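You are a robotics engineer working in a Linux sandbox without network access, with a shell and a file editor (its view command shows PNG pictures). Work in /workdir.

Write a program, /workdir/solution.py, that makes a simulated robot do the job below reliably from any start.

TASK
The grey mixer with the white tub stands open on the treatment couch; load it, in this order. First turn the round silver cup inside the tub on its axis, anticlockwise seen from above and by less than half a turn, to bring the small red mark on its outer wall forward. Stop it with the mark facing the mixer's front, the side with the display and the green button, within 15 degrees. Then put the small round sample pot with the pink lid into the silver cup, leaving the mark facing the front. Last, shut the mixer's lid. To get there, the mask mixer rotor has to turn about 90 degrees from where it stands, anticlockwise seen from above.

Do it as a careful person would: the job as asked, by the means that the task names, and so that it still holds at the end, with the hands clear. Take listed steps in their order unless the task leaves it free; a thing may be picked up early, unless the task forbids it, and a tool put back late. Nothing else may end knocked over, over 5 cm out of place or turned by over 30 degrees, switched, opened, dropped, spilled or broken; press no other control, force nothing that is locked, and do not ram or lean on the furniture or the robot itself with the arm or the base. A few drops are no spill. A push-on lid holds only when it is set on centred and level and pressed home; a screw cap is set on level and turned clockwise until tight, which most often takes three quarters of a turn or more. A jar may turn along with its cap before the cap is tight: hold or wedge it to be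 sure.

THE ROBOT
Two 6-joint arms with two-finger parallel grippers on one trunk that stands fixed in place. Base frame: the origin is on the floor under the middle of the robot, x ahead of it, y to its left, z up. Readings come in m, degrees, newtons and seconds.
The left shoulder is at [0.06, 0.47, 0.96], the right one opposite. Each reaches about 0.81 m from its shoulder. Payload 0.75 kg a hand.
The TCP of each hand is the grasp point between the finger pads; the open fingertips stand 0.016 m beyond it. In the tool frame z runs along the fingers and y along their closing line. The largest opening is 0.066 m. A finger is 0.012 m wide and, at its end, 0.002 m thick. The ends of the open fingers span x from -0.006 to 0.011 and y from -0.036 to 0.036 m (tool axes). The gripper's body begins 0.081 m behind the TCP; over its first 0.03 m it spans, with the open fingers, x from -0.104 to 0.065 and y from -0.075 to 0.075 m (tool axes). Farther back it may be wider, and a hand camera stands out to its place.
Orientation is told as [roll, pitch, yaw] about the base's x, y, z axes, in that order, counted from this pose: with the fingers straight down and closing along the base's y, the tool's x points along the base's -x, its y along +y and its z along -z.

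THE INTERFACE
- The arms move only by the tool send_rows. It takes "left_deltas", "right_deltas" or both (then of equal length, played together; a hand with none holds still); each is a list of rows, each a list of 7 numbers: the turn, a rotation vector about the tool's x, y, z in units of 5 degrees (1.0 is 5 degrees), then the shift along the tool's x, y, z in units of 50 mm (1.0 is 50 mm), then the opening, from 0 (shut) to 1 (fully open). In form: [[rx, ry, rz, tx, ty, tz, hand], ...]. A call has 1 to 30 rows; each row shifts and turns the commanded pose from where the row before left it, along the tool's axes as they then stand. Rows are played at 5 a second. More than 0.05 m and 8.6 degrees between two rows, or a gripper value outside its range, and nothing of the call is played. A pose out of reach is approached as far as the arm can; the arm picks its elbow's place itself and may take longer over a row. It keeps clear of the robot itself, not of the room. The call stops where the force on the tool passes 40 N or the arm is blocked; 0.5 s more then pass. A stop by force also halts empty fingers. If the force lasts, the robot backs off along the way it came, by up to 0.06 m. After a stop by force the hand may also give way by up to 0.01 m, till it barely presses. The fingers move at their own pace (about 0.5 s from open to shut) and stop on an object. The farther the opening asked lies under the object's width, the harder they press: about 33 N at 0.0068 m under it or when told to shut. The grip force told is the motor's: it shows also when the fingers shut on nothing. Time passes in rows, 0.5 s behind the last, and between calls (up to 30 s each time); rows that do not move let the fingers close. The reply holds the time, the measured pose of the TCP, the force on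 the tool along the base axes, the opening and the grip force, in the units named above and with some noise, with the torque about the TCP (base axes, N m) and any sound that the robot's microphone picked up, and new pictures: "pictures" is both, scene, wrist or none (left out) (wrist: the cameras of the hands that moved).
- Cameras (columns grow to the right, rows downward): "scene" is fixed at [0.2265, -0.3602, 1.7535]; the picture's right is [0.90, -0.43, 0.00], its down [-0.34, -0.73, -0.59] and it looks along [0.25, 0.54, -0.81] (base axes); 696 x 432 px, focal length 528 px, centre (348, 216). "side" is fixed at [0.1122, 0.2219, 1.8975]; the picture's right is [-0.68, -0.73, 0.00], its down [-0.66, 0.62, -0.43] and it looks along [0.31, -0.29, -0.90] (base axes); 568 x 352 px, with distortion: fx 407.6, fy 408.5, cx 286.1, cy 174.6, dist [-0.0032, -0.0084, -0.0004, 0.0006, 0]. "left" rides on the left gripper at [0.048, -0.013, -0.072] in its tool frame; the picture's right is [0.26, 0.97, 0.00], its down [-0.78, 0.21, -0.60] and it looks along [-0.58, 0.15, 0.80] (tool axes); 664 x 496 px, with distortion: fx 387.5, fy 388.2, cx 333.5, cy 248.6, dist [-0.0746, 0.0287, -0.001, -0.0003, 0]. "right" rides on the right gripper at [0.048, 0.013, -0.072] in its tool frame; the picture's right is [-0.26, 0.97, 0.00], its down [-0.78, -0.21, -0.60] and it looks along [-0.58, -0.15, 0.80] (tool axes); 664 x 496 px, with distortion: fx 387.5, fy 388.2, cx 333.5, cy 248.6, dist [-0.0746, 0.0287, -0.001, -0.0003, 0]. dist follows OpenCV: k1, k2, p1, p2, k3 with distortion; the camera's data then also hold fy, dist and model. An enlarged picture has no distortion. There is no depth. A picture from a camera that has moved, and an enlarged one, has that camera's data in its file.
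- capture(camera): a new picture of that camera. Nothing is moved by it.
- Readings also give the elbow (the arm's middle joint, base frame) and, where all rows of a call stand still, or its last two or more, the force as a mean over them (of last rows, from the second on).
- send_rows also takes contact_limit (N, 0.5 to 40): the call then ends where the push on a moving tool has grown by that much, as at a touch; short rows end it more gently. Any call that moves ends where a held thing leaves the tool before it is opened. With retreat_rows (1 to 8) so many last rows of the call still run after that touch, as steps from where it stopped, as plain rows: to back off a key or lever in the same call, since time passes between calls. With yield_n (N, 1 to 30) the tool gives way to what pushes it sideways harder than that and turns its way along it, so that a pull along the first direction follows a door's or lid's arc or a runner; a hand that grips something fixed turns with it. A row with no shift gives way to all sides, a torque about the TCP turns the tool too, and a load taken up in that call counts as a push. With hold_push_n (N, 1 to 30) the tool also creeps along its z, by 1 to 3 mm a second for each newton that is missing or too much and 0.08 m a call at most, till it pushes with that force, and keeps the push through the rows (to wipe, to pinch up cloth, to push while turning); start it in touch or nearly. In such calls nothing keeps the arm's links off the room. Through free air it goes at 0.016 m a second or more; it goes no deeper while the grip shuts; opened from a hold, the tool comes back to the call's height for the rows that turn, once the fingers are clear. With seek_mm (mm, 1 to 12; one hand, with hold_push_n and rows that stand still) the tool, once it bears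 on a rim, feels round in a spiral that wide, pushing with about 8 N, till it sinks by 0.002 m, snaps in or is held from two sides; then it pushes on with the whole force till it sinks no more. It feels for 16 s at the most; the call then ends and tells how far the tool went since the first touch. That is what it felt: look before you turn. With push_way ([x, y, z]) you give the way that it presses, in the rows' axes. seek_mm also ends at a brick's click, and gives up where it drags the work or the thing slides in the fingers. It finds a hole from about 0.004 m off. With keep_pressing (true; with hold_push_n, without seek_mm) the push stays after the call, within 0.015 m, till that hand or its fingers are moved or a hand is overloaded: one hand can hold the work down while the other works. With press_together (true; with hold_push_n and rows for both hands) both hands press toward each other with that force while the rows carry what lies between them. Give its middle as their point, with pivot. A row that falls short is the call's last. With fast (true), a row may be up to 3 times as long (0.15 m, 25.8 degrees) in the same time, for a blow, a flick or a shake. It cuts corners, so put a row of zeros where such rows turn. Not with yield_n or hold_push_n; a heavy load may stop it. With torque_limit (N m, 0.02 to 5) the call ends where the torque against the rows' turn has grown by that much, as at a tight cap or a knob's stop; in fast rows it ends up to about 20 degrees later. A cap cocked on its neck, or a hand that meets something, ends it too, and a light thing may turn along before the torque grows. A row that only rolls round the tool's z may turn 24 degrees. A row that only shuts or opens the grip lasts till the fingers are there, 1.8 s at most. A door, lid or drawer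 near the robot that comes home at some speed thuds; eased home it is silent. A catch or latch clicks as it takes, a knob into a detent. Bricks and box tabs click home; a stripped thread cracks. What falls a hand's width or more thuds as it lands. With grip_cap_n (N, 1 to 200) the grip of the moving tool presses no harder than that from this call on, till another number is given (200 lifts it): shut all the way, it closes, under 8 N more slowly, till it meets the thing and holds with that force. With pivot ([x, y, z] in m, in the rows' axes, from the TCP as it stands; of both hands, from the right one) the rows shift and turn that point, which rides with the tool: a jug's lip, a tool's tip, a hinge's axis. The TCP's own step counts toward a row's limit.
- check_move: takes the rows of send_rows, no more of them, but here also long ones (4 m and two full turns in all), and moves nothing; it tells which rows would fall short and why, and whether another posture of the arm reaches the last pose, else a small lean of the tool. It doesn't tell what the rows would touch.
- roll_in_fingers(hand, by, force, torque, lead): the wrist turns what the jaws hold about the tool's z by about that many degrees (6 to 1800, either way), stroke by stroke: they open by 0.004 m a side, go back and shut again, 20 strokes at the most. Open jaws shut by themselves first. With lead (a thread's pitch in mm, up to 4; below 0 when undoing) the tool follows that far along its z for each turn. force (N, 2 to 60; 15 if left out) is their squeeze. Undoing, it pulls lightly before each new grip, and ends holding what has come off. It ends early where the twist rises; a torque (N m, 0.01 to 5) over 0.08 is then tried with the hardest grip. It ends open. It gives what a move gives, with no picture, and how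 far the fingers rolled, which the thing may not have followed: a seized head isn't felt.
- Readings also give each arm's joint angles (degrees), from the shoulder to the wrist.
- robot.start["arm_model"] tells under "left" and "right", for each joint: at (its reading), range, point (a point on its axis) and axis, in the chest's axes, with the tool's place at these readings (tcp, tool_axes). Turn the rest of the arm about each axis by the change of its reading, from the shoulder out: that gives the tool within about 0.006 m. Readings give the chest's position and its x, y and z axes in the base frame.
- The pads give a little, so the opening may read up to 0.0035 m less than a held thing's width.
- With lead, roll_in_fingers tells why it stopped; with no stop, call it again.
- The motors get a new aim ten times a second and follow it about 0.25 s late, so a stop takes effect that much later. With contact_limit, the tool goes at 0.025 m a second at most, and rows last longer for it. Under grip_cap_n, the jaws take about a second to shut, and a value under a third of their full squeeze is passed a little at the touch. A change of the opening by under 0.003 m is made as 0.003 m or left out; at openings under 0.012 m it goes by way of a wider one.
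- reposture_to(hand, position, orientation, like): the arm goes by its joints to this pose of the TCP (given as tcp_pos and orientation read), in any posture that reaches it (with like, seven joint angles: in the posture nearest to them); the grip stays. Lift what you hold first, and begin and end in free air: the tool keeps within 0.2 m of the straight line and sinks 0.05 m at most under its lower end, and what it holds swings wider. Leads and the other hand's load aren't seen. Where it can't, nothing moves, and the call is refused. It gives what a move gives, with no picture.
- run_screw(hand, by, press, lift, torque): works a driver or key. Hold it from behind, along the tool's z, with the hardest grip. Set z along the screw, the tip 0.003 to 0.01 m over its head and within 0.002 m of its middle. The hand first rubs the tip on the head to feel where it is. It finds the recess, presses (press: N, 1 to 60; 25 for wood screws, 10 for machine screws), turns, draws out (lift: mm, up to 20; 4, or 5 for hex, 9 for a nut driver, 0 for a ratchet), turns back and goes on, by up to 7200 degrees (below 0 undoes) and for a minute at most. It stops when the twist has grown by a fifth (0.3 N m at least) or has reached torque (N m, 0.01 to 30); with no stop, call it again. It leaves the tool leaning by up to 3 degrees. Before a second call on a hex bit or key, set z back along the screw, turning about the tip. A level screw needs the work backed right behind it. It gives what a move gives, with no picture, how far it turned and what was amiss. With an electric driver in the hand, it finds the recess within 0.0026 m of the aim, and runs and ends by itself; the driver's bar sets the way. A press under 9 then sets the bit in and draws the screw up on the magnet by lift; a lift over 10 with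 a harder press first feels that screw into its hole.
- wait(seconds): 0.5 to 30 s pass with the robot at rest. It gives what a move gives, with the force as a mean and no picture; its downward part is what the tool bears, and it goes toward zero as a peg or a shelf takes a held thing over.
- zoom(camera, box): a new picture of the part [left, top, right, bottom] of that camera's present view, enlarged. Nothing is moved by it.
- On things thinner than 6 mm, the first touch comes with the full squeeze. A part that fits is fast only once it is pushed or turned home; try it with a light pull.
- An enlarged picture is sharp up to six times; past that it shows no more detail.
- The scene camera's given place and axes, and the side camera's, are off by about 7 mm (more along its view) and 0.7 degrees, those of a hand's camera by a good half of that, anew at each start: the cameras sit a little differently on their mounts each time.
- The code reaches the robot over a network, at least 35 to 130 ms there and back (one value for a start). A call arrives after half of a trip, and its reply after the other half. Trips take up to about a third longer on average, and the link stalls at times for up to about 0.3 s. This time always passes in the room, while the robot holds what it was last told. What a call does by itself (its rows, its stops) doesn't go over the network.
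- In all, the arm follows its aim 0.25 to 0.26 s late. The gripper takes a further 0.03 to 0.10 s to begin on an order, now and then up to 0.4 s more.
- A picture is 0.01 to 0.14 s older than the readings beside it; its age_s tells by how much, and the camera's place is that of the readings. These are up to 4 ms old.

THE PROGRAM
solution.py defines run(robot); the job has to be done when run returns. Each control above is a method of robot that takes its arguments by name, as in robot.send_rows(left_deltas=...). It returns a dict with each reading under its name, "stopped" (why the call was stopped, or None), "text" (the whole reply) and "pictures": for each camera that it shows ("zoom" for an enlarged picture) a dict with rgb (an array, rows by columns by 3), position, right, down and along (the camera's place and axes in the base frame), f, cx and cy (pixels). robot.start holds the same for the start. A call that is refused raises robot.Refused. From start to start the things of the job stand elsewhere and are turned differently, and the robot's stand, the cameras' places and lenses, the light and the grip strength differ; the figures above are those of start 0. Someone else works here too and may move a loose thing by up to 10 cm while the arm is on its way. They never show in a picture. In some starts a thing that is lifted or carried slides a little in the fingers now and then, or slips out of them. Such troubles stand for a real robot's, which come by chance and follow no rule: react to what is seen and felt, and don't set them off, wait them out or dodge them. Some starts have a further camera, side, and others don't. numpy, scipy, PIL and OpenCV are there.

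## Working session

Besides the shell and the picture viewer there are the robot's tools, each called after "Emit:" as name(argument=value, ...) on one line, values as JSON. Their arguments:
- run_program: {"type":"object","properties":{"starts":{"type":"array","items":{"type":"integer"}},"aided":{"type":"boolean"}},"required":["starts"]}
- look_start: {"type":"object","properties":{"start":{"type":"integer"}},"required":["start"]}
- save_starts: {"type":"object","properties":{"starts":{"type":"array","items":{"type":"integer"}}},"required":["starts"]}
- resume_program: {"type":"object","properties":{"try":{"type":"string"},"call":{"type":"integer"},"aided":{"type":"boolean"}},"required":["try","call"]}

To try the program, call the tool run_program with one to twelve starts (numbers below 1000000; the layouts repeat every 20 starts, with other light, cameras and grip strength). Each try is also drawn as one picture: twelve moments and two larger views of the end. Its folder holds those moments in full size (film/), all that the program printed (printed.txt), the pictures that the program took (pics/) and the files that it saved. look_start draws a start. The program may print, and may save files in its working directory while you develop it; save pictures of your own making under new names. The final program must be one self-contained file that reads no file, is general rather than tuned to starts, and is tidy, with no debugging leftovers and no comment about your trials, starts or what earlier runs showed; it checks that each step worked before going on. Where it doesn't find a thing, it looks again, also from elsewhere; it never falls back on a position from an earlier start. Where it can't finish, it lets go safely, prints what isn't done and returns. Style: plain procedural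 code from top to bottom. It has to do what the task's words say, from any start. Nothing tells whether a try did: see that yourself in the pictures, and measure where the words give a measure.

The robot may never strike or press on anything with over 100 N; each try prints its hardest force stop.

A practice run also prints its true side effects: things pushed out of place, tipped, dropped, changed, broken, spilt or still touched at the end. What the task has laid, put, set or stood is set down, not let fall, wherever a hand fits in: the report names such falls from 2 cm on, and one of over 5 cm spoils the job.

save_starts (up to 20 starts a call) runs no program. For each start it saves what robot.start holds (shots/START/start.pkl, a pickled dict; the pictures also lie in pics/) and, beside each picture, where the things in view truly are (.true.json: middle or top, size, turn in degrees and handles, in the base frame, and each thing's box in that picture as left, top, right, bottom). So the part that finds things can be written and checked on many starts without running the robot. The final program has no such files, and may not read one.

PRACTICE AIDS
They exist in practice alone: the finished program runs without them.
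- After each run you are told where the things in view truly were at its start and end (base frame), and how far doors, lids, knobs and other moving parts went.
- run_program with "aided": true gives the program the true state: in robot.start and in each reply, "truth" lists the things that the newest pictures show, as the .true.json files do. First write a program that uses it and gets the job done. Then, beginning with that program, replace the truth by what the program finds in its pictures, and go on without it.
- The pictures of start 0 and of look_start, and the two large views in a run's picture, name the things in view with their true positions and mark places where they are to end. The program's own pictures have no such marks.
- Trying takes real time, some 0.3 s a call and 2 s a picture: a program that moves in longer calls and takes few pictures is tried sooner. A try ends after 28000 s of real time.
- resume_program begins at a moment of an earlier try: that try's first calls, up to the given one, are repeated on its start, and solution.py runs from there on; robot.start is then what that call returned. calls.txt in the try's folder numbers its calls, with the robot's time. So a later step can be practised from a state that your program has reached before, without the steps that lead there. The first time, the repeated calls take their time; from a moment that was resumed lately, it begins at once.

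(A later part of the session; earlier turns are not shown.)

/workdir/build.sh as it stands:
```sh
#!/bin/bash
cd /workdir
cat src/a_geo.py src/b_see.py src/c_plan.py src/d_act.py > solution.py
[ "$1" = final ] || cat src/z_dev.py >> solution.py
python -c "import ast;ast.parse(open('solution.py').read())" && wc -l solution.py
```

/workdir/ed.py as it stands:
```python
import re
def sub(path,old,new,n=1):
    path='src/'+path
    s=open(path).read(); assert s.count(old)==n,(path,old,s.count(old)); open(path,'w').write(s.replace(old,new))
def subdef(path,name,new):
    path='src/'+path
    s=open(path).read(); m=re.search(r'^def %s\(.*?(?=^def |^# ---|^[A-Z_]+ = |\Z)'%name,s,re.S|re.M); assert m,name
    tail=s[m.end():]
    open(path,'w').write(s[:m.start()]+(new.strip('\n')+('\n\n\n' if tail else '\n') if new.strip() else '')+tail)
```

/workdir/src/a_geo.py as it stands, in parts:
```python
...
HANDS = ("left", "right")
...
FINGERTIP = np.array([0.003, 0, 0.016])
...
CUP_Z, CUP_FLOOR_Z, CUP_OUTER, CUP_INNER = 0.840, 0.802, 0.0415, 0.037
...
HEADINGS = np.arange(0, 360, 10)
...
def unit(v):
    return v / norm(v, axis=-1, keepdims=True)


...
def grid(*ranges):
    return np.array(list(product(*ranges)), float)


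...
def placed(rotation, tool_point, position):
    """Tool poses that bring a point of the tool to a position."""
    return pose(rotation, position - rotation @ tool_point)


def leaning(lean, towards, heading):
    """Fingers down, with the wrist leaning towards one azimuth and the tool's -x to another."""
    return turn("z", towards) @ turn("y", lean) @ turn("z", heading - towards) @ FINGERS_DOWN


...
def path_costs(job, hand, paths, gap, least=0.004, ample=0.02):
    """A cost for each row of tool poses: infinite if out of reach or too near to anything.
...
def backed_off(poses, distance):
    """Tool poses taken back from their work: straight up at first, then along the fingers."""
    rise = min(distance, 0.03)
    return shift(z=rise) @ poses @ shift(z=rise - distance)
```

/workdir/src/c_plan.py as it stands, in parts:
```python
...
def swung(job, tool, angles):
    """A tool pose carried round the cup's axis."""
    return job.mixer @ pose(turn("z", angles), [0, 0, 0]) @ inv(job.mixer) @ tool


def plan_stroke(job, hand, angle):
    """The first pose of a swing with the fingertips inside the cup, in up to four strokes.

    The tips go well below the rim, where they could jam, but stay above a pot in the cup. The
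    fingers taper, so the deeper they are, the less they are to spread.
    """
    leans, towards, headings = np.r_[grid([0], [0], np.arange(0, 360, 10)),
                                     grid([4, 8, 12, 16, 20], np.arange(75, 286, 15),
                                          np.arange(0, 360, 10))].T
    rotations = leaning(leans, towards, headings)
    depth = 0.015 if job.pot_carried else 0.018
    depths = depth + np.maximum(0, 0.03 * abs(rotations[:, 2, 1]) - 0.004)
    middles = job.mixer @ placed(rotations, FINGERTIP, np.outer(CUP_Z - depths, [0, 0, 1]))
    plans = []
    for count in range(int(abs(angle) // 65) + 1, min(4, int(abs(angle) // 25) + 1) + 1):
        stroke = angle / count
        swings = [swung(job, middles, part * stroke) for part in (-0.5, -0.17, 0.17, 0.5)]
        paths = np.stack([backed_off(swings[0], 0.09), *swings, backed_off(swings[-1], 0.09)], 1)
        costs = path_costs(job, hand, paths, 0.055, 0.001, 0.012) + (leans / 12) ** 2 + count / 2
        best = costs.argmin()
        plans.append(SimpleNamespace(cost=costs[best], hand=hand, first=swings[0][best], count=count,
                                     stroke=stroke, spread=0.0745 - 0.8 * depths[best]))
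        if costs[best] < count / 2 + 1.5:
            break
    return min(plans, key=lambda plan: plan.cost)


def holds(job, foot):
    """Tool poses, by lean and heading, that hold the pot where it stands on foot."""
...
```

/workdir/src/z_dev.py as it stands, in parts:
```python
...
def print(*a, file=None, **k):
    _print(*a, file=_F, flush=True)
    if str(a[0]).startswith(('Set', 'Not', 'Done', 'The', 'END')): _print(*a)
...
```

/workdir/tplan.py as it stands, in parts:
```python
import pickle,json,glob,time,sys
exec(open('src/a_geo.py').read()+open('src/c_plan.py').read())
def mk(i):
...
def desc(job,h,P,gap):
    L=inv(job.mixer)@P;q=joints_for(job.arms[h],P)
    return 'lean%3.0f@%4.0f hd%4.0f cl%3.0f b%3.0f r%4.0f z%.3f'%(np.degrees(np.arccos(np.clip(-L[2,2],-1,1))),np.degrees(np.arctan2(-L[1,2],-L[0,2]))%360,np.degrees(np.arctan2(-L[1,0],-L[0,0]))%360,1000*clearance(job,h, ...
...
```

```bash
cd /workdir && cat > e8.py <<'EOF'
from ed import *
subdef('c_plan.py', 'plan_stroke', '''def plan_stroke(job, hand, angle):
    """The first pose of a swing with the fingertips inside the cup, in up to four strokes.

    The tips go well below the rim, where they could jam, but stay above a pot in the cup. The
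    fingers taper, so the deeper they are, the less they are to spread.
    """
    leans, towards, headings = np.r_[grid([0], [0], HEADINGS),
                                     grid([4, 8, 12, 16, 20], np.arange(75, 286, 15), HEADINGS)].T
    rotations = leaning(leans, towards, headings)
    counts = range(int(abs(angle) // 65) + 1, min(4, int(abs(angle) // 25) + 1) + 1)
    choices = [(0.018, 0), (0.015, 3), (0.012, 7)][job.pot_carried:]
    best = SimpleNamespace(cost=np.inf)
    for (depth, price), count in product(choices, counts):
        if best.cost < price + count / 2 + 1:
            continue
        depths = depth + np.maximum(0, 0.03 * abs(rotations[:, 2, 1]) - 0.003)
        middles = job.mixer @ placed(rotations, FINGERTIP, np.outer(CUP_Z - depths, [0, 0, 1]))
        stroke = angle / count
        swings = [swung(job, middles, part * stroke) for part in (-0.5, -0.17, 0.17, 0.5)]
        paths = np.stack([backed_off(swings[0], 0.09), *swings, backed_off(swings[-1], 0.09)], 1)
        costs = path_costs(job, hand, paths, 0.069 - 0.8 * depth, 0.001, 0.012)
        costs += (leans / 12) ** 2 + count / 2 + price
        k = costs.argmin()
        if costs[k] < best.cost:
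            best = SimpleNamespace(cost=costs[k], hand=hand, first=swings[0][k], stroke=stroke,
                                   count=count, spread=0.0745 - 0.8 * depths[k])
    return best
''')
sub('c_plan.py', "    choices = [(0.018, 0), (0.015, 3), (0.012, 7)][job.pot_carried:]\n", "    choices = [(0.015, 3), (0.012, 7)] if job.pot_carried else [(0.018, 0), (0.015, 3), (0.012, 7)]\n")
EOF
python e8.py && ./build.sh && cat > t_st.py <<'EOF'
from tplan import *
for i in map(int,sys.argv[1:]):
  for d in (0,.012) if i in (1,9,5) else (0,):
    s,job,foot=mk(i);t=time.time()
    job.mixer[:2,3]+=d*unit(job.mixer[:2,3]-job.arms['left' if i==1 else 'right'].shoulder[:2])
    st={h:plan_stroke(job,h,90) for h in HANDS};h=min(st,key=lambda h:st[h].cost)
    print(i,d,'turn',h[0],'%.1f'%st[h].cost,st[h].count,'%.4f'%st[h].spread,desc(job,h,st[h].first,.055),[round(float(st[k].cost),1) for k in HANDS],'%.1fs'%(time.time()-t))
EOF
OMP_NUM_THREADS=1 python t_st.py 0 1 2 5 9 10 13; grep -E '^ +(#|align #)([0-9]|[123][0-9]) ' runs/015_start109/full.txt | cut -c1-150
```

```text
1306 solution.py
0 0 turn r 1.5 2 0.0601 lean  4@ 172 hd 147 cl  8 b 59 r-100 z0.838 [inf, 1.5] 2.2s
1 0 turn l 6.7 4 0.0590 lean 12@  94 hd 228 cl  3 b 48 r  36 z0.837 [6.7, 15.9] 6.0s
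1 0.012 turn l 8.0 4 0.0590 lean 12@  94 hd 228 cl  3 b 42 r  37 z0.837 [8.0, 13.0] 5.7s
2 0 turn r 1.5 2 0.0601 lean  4@ 142 hd 168 cl  9 b 80 r-119 z0.838 [inf, 1.5] 2.8s
5 0 turn r 5.1 4 0.0593 lean 12@ 199 hd 158 cl  7 b 43 r-110 z0.836 [inf, 5.1] 3.0s
5 0.012 turn r 6.6 4 0.0593 lean 12@ 199 hd 158 cl  7 b 36 r-111 z0.836 [inf, 6.6] 3.5s
9 0 turn r 15.5 4 0.0649 lean 20@ 169 hd 349 cl  2 b 42 r  12 z0.844 [inf, 15.5] 2.8s
9 0.012 turn r 16.6 4 0.0649 lean 20@ 169 hd 349 cl  2 b 35 r  12 z0.844 [inf, 16.6] 1.7s
10 0 turn l 1.5 2 0.0601 lean  4@ 142 hd 168 cl  9 b111 r 108 z0.838 [1.5, inf] 3.1s
13 0 turn r 2.5 3 0.0601 lean  8@ 180 hd 155 cl  9 b 49 r-102 z0.837 [11.7, 2.5] 4.6s
      #3 t8.2 l n2 [0.305, 0.4701, 1.1884] F [-10.8, 1.2, -14.0] g 0.066 0.1 q [0, -16, 0, 81, 0, 114, 0] R None L None P None  
      #4 t12.1 r n17 [0.4281, -0.0145, 1.0401] F [-12.2, -18.1, -6.3] g 0.066 0.1 q [52, 28, 0, 57, -4, 66, 124] R None L None P None  
   align #5 right far n109 s0.71 off [0.0, 0.0, 2.1] tw [-0.3, -2.5, 1.3] jump [0.0, 0.0, 2.1] lid 85 M [0.5245, -0.0511] None None
      #7 t17.8 r n15 [0.5018, -0.0618, 0.9299] F [-8.1, -7.2, 1.1] g 0.04 0.0 q [43, 40, 0, 56, -2, 64, 12] R None L None P None  
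      #8 t18.5 r n1 [0.5043, -0.0642, 0.9259] F [-20.1, -17.0, -4.5] g 0.04 0.1 q [43, 41, 0, 55, -2, 66, 11] R None L None P None  
   align #9 right near n82 s0.75 off [1.2, -2.2, 1.0] tw [0.8, -2.1, 1.4] jump [1.2, -2.2, -1.1] lid 85 M [0.5245, -0.0511] None None
      #10 t20.2 r n3 [0.5202, -0.051, 0.874] F [-18.4, -17.6, 0.0] g 0.04 0.0 q [43, 49, 0, 49, -3, 63, 11] R None L None P None  
   align #11 right near n58 s0.76 off [0.9, -2.5, 0.2] tw [0.5, -2.6, 0.9] jump [-0.3, -0.2, -0.8] lid 85 M [0.5245, -0.0511] None None
      #12 t22.4 r n5 [0.5189, -0.0508, 0.8435] F [3.2, 3.9, 5.5] g 0.04 0.2 q [43, 50, 0, 52, -2, 59, 12] R None L None P None  
      #13 t23.1 r n1 [0.5184, -0.0507, 0.8417] F [-19.4, -16.7, 4.6] g 0.04 0.1 q [43, 51, 0, 52, -2, 59, 11] R None L None P None  
      #14 t23.9 r n1 [0.5214, -0.0498, 0.8421] F [-21.8, -18.5, 1.0] g 0.04 0.0 q [42, 51, 0, 51, -2, 59, 11] R None L None P None  
      #15 t30.1 r n4 [0.5224, -0.0502, 0.8426] F [-10.7, -10.0, 5.5] g 0.0513 0.1 q [42, 51, 0, 51, -2, 59, 11] R None L None P None  
      #16 t32.2 r n8 [0.5236, -0.0498, 0.8438] F [-23.5, -18.6, 3.7] g 0.0536 0.0 q [40, 52, 0, 50, 6, 60, -16] R None L None P None  
      #17 t34.0 r n4 [0.5237, -0.0502, 0.8422] F [-22.2, -17.1, 3.5] g 0.0302 0.1 q [40, 52, 0, 50, 7, 60, -16] R None L None P None  
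      #18 t35.5 r n5 [0.5239, -0.051, 0.8677] F [-0.5, 1.0, -7.6] g 0.0302 0.0 q [40, 50, 0, 47, 7, 64, -16] R None L None P None  
      #19 t37.2 r n5 [0.5248, -0.0488, 0.8794] F [-8.0, -8.3, -4.5] g 0.04 0.0 q [42, 50, 0, 47, -2, 64, 11] R None L None P None  
      #20 t38.2 r n2 [0.5237, -0.0491, 0.878] F [22.9, 20.0, -0.6] g 0.04 0.1 q [43, 49, 0, 47, -2, 64, 11] R None L None P None  
      #21 t39.0 r n1 [0.52, -0.051, 0.8694] F [17.8, 18.3, -3.9] g 0.04 0.1 q [43, 49, 0, 49, -2, 63, 11] R None L None P None  
      #22 t39.8 r n1 [0.5209, -0.0509, 0.874] F [-3.3, -2.7, -7.4] g 0.04 0.1 q [43, 49, 0, 48, -2, 64, 11] R None L None P None  
   align #23 right near n63 s0.81 off [0.7, -2.2, 0.5] tw [0.5, -2.5, 1.2] jump [-0.2, 0.3, 0.3] lid 85 M [0.5245, -0.0511] None None
      #24 t41.9 r n5 [0.5183, -0.0516, 0.8433] F [2.5, 2.9, 5.6] g 0.04 0.1 q [43, 50, 0, 52, -3, 59, 12] R None L None P None  
      #25 t42.6 r n1 [0.5184, -0.0509, 0.8418] F [-24.2, -21.9, 3.8] g 0.04 0.1 q [43, 51, 0, 52, -2, 59, 11] R None L None P None  
      #26 t43.4 r n1 [0.5217, -0.049, 0.8424] F [-10.2, -9.4, 6.3] g 0.04 0.0 q [43, 51, 0, 51, -2, 59, 11] R None L None P None  
      #27 t49.6 r n4 [0.523, -0.0492, 0.8433] F [-13.0, -11.8, 5.9] g 0.0524 0.0 q [43, 51, 0, 51, -2, 59, 12] R None L None P None  
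      #28 t51.7 r n8 [0.5232, -0.049, 0.8437] F [-25.2, -20.0, 3.5] g 0.0525 0.0 q [40, 52, 0, 50, 7, 60, -15] R None L None P None  
      #29 t53.5 r n4 [0.5237, -0.0488, 0.8431] F [-9.0, -5.9, 6.8] g 0.0303 0.0 q [40, 52, 0, 50, 7, 60, -15] R None L None P None  
      #30 t55.0 r n5 [0.5246, -0.0514, 0.8676] F [0.8, -0.6, -9.4] g 0.0303 0.0 q [40, 50, 0, 48, 6, 64, -15] R None L None P None  
      #31 t56.6 r n5 [0.5232, -0.05, 0.8749] F [-8.3, -9.5, -4.4] g 0.0403 0.1 q [42, 49, 0, 48, -2, 64, 11] R None L None P None  
   align #32 right near n59 s0.79 off [0.8, -2.2, 0.5] tw [0.5, -2.4, 1.1] jump [0.1, 0.0, 0.0] lid 85 M [0.5245, -0.0511] None None
      #33 t58.8 r n5 [0.5208, -0.0491, 0.8506] F [4.7, 3.4, 5.9] g 0.0403 0.1 q [43, 50, 0, 52, -2, 59, 12] R None L None P None  
      #34 t59.7 r n1 [0.5197, -0.0503, 0.8423] F [-8.9, -7.5, 4.1] g 0.0403 0.1 q [43, 51, 0, 52, -3, 59, 12] R None L None P None  
      #35 t60.4 r n1 [0.5198, -0.05, 0.8423] F [-16.7, -14.7, 2.4] g 0.0403 0.1 q [43, 51, 0, 52, -2, 59, 12] R None L None P None  
      #36 t61.4 r n2 [0.5234, -0.0504, 0.8443] F [-4.0, -3.5, 2.1] g 0.0403 0.0 q [42, 51, 0, 51, -2, 59, 11] R None L None P None  
      #37 t67.5 r n4 [0.5238, -0.0486, 0.845] F [5.5, 6.0, 4.1] g 0.0564 0.1 q [43, 51, 0, 51, -2, 58, 11] R None L None P None  
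      #38 t69.7 r n8 [0.5241, -0.048, 0.8454] F [-25.2, -19.5, 3.0] g 0.0567 0.0 q [40, 52, 0, 50, 7, 60, -16] R None L None P None  
      #39 t71.6 r n4 [0.526, -0.0491, 0.8437] F [-20.9, -15.6, 1.3] g 0.0296 0.1 q [40, 52, 0, 50, 7, 60, -17] R None L None P None  
```

Emit:
run_program(starts=[101,106,121,129,125,112,110,113,117,141], aided=true)

```text
start 101: the program ran to its end; ended at 258 s after 118 calls; force stops 0; side effects: none; picture: runs/020_start101/film.png
truly, at the start (base frame, m): mask mixer rotor middle [0.453, 0.028, 0.813], turned to 180.0 degrees (shut 0.0, open 360.0); sample pot of cream middle [0.375, 0.126, 0.749], turned 17.0 degrees; mask mixer rotor cup top [0.453, 0.028, 0.802], turned 135.0 degrees; mask mixer lid middle [0.508, 0.083, 0.98], turned to 85.0 degrees (shut 0.0, open 100.0)
truly, at the end (base frame, m): mask mixer rotor middle [0.451, 0.035, 0.813], turned to 270.7 degrees (shut 0.0, open 360.0); sample pot of cream middle [0.459, 0.032, 0.812], turned 30.0 degrees; mask mixer rotor cup top [0.451, 0.035, 0.802], turned -131.0 degrees; mask mixer lid middle [0.45, 0.034, 0.898], turned to -0.0 degrees (shut 0.0, open 100.0)
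truly, parts that move: mask mixer rotor turns from 0 (shut) to 360 (open) degrees: 180 at the start, 178.1 to 270.7 on the way, 270.7 at the end; mask mixer lid turns from 0 (shut) to 100 (open) degrees: 85 at the start, -0 to 85 on the way, -0 at the end; mask mixer start button slides from 0 (shut) to 3 (open) mm: -0 at the start, -0 to -0 on the way, -0 at the end
Done.
END t=258 calls=118 cpu=50

start 106: the program ran to its end; ended at 233 s after 113 calls; force stops 0; side effects: none; picture: runs/020_start106/film.png
truly, at the start (base frame, m): mask mixer rotor middle [0.44, -0.1, 0.813], turned to 180.0 degrees (shut 0.0, open 360.0); sample pot of cream middle [0.412, 0.104, 0.749], turned -5.0 degrees; mask mixer rotor cup top [0.44, -0.1, 0.802], turned 90.0 degrees; mask mixer lid middle [0.518, -0.1, 0.98], turned to 85.0 degrees (shut 0.0, open 100.0); mask mixer start button middle [0.314, -0.148, 0.785], slid to -0.0 (shut 0.0, open 0.003); mask mixer middle [0.413, -0.1, 0.815], turned -90.0 degrees
truly, at the end (base frame, m): mask mixer rotor middle [0.44, -0.1, 0.813], turned to 265.2 degrees (shut 0.0, open 360.0); sample pot of cream middle [0.444, -0.104, 0.812], turned -62.0 degrees; mask mixer rotor cup top [0.44, -0.1, 0.802], turned 175.0 degrees; mask mixer lid middle [0.438, -0.1, 0.898], turned to -0.0 degrees (shut 0.0, open 100.0)
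truly, parts that move: mask mixer rotor turns from 0 (shut) to 360 (open) degrees: 180 at the start, 179.7 to 269.9 on the way, 265.2 at the end; mask mixer lid turns from 0 (shut) to 100 (open) degrees: 85 at the start, -0 to 85 on the way, -0 at the end; mask mixer start button slides from 0 (shut) to 3 (open) mm: -0 at the start, -0 to -0 on the way, -0 at the end
Done.
END t=233 calls=113 cpu=41

start 121: the program ran to its end; ended at 186 s after 90 calls; force stops 0; side effects: none; picture: runs/020_start121/film.png
truly, at the start (base frame, m): mask mixer rotor middle [0.453, 0.028, 0.813], turned to 180.0 degrees (shut 0.0, open 360.0); sample pot of cream middle [0.375, 0.126, 0.749], turned 17.0 degrees; mask mixer rotor cup top [0.453, 0.028, 0.802], turned 135.0 degrees; mask mixer lid middle [0.508, 0.083, 0.98], turned to 85.0 degrees (shut 0.0, open 100.0)
truly, at the end (base frame, m): mask mixer rotor middle [0.452, 0.032, 0.813], turned to 262.5 degrees (shut 0.0, open 360.0); sample pot of cream middle [0.459, 0.031, 0.812], turned 39.0 degrees; mask mixer rotor cup top [0.452, 0.032, 0.802], turned -141.0 degrees; mask mixer lid middle [0.451, 0.03, 0.898], turned to -0.0 degrees (shut 0.0, open 100.0)
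truly, parts that move: mask mixer rotor turns from 0 (shut) to 360 (open) degrees: 180 at the start, 179.1 to 266 on the way, 262.5 at the end; mask mixer lid turns from 0 (shut) to 100 (open) degrees: 85 at the start, -0 to 85 on the way, -0 at the end; mask mixer start button slides from 0 (shut) to 3 (open) mm: -0 at the start, -0 to -0 on the way, -0 at the end
Done.
END t=186 calls=90 cpu=41

start 129: the program ran to its end; ended at 242 s after 121 calls; force stops 0; side effects: none; picture: runs/020_start129/film.png
truly, at the start (base frame, m): mask mixer rotor middle [0.523, -0.042, 0.813], turned to 180.0 degrees (shut 0.0, open 360.0); sample pot of cream middle [0.424, 0.057, 0.749], turned -85.0 degrees; mask mixer rotor cup top [0.523, -0.042, 0.802], turned 135.0 degrees; mask mixer lid middle [0.579, 0.013, 0.98], turned to 85.0 degrees (shut 0.0, open 100.0)
truly, at the end (base frame, m): mask mixer rotor middle [0.523, -0.042, 0.813], turned to 269.8 degrees (shut 0.0, open 360.0); sample pot of cream middle [0.515, -0.043, 0.812], turned -57.0 degrees; mask mixer rotor cup top [0.523, -0.042, 0.802], turned -135.0 degrees; mask mixer lid middle [0.522, -0.044, 0.898], turned to -0.0 degrees (shut 0.0, open 100.0)
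truly, parts that move: mask mixer rotor turns from 0 (shut) to 360 (open) degrees: 180 at the start, 179.6 to 269.8 on the way, 269.8 at the end; mask mixer lid turns from 0 (shut) to 100 (open) degrees: 85 at the start, -0 to 85 on the way, -0 at the end; mask mixer start button slides from 0 (shut) to 3 (open) mm: -0 at the start, -0 to -0 on the way, -0 at the end
Done.
END t=242 calls=121 cpu=42

start 125: the program ran to its end; ended at 316 s after 151 calls; force stops 2, the hardest at 40 N; side effects: none; picture: runs/020_start125/film.png
truly, at the start (base frame, m): mask mixer rotor middle [0.49, -0.05, 0.813], turned to 180.0 degrees (shut 0.0, open 360.0); sample pot of cream middle [0.475, 0.09, 0.749], turned 26.0 degrees; mask mixer rotor cup top [0.49, -0.05, 0.802], turned 90.0 degrees; mask mixer lid middle [0.568, -0.05, 0.98], turned to 85.0 degrees (shut 0.0, open 100.0)
truly, at the end (base frame, m): mask mixer rotor middle [0.49, -0.051, 0.813], turned to 273.6 degrees (shut 0.0, open 360.0); sample pot of cream middle [0.496, -0.062, 0.812], turned 66.0 degrees; mask mixer rotor cup top [0.49, -0.051, 0.802], turned -177.0 degrees; mask mixer lid middle [0.488, -0.051, 0.898], turned to -0.0 degrees (shut 0.0, open 100.0)
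truly, parts that move: mask mixer rotor turns from 0 (shut) to 360 (open) degrees: 180 at the start, 178.4 to 295.8 on the way, 273.6 at the end; mask mixer lid turns from 0 (shut) to 100 (open) degrees: 85 at the start, -0 to 85 on the way, -0 at the end; mask mixer start button slides from 0 (shut) to 3 (open) mm: -0 at the start, -0 to -0 on the way, -0 at the end
Setback (turn the cup's mark to the front): the right hand was stopped: stopped in row 3 (right hand): the force on the tool passed its limit at 40 N (the readings are from after the stop); the commanded pose is now the measured one
Setback (turn the cup's mark to the front): the right hand was stopped: stopped in row 3 (right hand): the force on the tool passed its limit at 40 N (the readings are from after the stop); the commanded pose is now the measured one
Done.
END t=316 calls=151 cpu=56

start 112: the program ran to its end; ended at 284 s after 141 calls; force stops 2, the hardest at 40 N; side effects: none; picture: runs/020_start112/film.png
truly, at the start (base frame, m): mask mixer rotor middle [0.49, -0.05, 0.813], turned to 180.0 degrees (shut 0.0, open 360.0); sample pot of cream middle [0.56, 0.211, 0.749], turned -63.0 degrees; mask mixer rotor cup top [0.49, -0.05, 0.802], turned 90.0 degrees; mask mixer lid middle [0.568, -0.05, 0.98], turned to 85.0 degrees (shut 0.0, open 100.0)
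truly, at the end (base frame, m): mask mixer rotor middle [0.489, -0.052, 0.813], turned to 274.8 degrees (shut 0.0, open 360.0); sample pot of cream middle [0.49, -0.063, 0.812], turned -33.0 degrees; mask mixer rotor cup top [0.489, -0.052, 0.802], turned -177.0 degrees; mask mixer lid middle [0.487, -0.052, 0.898], turned to -0.0 degrees (shut 0.0, open 100.0)
truly, parts that move: mask mixer rotor turns from 0 (shut) to 360 (open) degrees: 180 at the start, 178.7 to 285.6 on the way, 274.8 at the end; mask mixer lid turns from 0 (shut) to 100 (open) degrees: 85 at the start, -0 to 85 on the way, -0 at the end; mask mixer start button slides from 0 (shut) to 3 (open) mm: -0 at the start, -0 to -0 on the way, -0 at the end
Setback (turn the cup's mark to the front): the right hand was stopped: stopped in row 1 (right hand): the force on the tool passed its limit at 40 N (the readings are from after the stop); the commanded pose is now the measured one
Setback (turn the cup's mark to the front): the right hand was stopped: stopped in row 5 (right hand): the force on the tool passed its limit at 40 N (the readings are from after the stop); the commanded pose is now the measured one
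Done.
END t=284 calls=141 cpu=51

start 110: the program ran to its end; ended at 164 s after 65 calls; force stops 0; side effects: none; picture: runs/020_start110/film.png
truly, at the start (base frame, m): mask mixer rotor middle [0.347, 0.276, 0.813], turned to 180.0 degrees (shut 0.0, open 360.0); sample pot of cream middle [0.267, 0.376, 0.749], turned -112.0 degrees; mask mixer rotor cup top [0.347, 0.276, 0.802], turned 135.0 degrees; mask mixer lid middle [0.402, 0.331, 0.98], turned to 85.0 degrees (shut 0.0, open 100.0); mask mixer middle [0.327, 0.256, 0.815], turned -45.0 degrees
truly, at the end (base frame, m): mask mixer rotor middle [0.347, 0.276, 0.813], turned to 270.3 degrees (shut 0.0, open 360.0); sample pot of cream middle [0.358, 0.274, 0.812], turned -48.0 degrees; mask mixer rotor cup top [0.347, 0.276, 0.802], turned -135.0 degrees; mask mixer lid middle [0.345, 0.274, 0.898], turned to -0.0 degrees (shut 0.0, open 100.0); mask mixer middle [0.327, 0.256, 0.815], turned -45.0 degrees
truly, parts that move: mask mixer rotor turns from 0 (shut) to 360 (open) degrees: 180 at the start, 179.9 to 270.3 on the way, 270.3 at the end; mask mixer lid turns from 0 (shut) to 100 (open) degrees: 85 at the start, -0 to 85 on the way, -0 at the end; mask mixer start button slides from 0 (shut) to 3 (open) mm: -0 at the start, -0 to -0 on the way, -0 at the end
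Done.
END t=164 calls=65 cpu=38

start 113: the program ran to its end; ended at 233 s after 105 calls; force stops 0; side effects: none; picture: runs/020_start113/film.png
truly, at the start (base frame, m): mask mixer rotor middle [0.44, -0.05, 0.813], turned to 180.0 degrees (shut 0.0, open 360.0); sample pot of cream middle [0.523, 0.227, 0.749], turned -3.0 degrees; mask mixer rotor cup top [0.44, -0.05, 0.802], turned 90.0 degrees; mask mixer lid middle [0.518, -0.05, 0.98], turned to 85.0 degrees (shut 0.0, open 100.0)
truly, at the end (base frame, m): mask mixer rotor middle [0.44, -0.051, 0.813], turned to 268.1 degrees (shut 0.0, open 360.0); sample pot of cream middle [0.449, -0.06, 0.812], turned 75.0 degrees; mask mixer rotor cup top [0.44, -0.051, 0.802], turned 178.0 degrees; mask mixer lid middle [0.438, -0.051, 0.898], turned to -0.0 degrees (shut 0.0, open 100.0)
truly, parts that move: mask mixer rotor turns from 0 (shut) to 360 (open) degrees: 180 at the start, 180 to 277.7 on the way, 268.1 at the end; mask mixer lid turns from 0 (shut) to 100 (open) degrees: 85 at the start, -0 to 85 on the way, -0 at the end; mask mixer start button slides from 0 (shut) to 3 (open) mm: -0 at the start, -0 to -0 on the way, -0 at the end
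Done.
END t=233 calls=105 cpu=45

start 117: the program ran to its end; ended at 214 s after 99 calls; force stops 0; side effects: none; picture: runs/020_start117/film.png
truly, at the start (base frame, m): mask mixer rotor middle [0.44, -0.05, 0.813], turned to 180.0 degrees (shut 0.0, open 360.0); sample pot of cream middle [0.416, 0.128, 0.749], turned -35.0 degrees; mask mixer rotor cup top [0.44, -0.05, 0.802], turned 90.0 degrees; mask mixer lid middle [0.518, -0.05, 0.98], turned to 85.0 degrees (shut 0.0, open 100.0); mask mixer start button middle [0.314, -0.098, 0.785], slid to -0.0 (shut 0.0, open 0.003); mask mixer middle [0.412, -0.05, 0.815], turned -90.0 degrees
truly, at the end (base frame, m): mask mixer rotor middle [0.44, -0.051, 0.813], turned to 269.8 degrees (shut 0.0, open 360.0); sample pot of cream middle [0.444, -0.059, 0.812], turned 46.0 degrees; mask mixer rotor cup top [0.44, -0.051, 0.802], turned 179.0 degrees; mask mixer lid middle [0.438, -0.051, 0.898], turned to -0.0 degrees (shut 0.0, open 100.0)
truly, parts that move: mask mixer rotor turns from 0 (shut) to 360 (open) degrees: 180 at the start, 180 to 276.7 on the way, 269.8 at the end; mask mixer lid turns from 0 (shut) to 100 (open) degrees: 85 at the start, -0 to 85 on the way, -0 at the end; mask mixer start button slides from 0 (shut) to 3 (open) mm: -0 at the start, -0 to -0 on the way, -0 at the end
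Done.
END t=214 calls=99 cpu=48

start 141: the program ran to its end; ended at 215 s after 90 calls; force stops 0; side effects: none; picture: runs/020_start141/film.png
truly, at the start (base frame, m): mask mixer rotor middle [0.453, 0.028, 0.813], turned to 180.0 degrees (shut 0.0, open 360.0); sample pot of cream middle [0.375, 0.126, 0.749], turned 17.0 degrees; mask mixer rotor cup top [0.453, 0.028, 0.802], turned 135.0 degrees; mask mixer lid middle [0.508, 0.083, 0.98], turned to 85.0 degrees (shut 0.0, open 100.0)
truly, at the end (base frame, m): mask mixer rotor middle [0.452, 0.033, 0.813], turned to 266.9 degrees (shut 0.0, open 360.0); sample pot of cream middle [0.464, 0.027, 0.812], turned 142.0 degrees; mask mixer rotor cup top [0.452, 0.033, 0.802], turned -136.0 degrees; mask mixer lid middle [0.45, 0.031, 0.898], turned to -0.0 degrees (shut 0.0, open 100.0)
truly, parts that move: mask mixer rotor turns from 0 (shut) to 360 (open) degrees: 180 at the start, 176.7 to 267 on the way, 266.9 at the end; mask mixer lid turns from 0 (shut) to 100 (open) degrees: 85 at the start, -0 to 85 on the way, -0 at the end; mask mixer start button slides from 0 (shut) to 3 (open) mm: -0 at the start, -0 to -0 on the way, -0 at the end
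Done.
END t=214 calls=90 cpu=49
```

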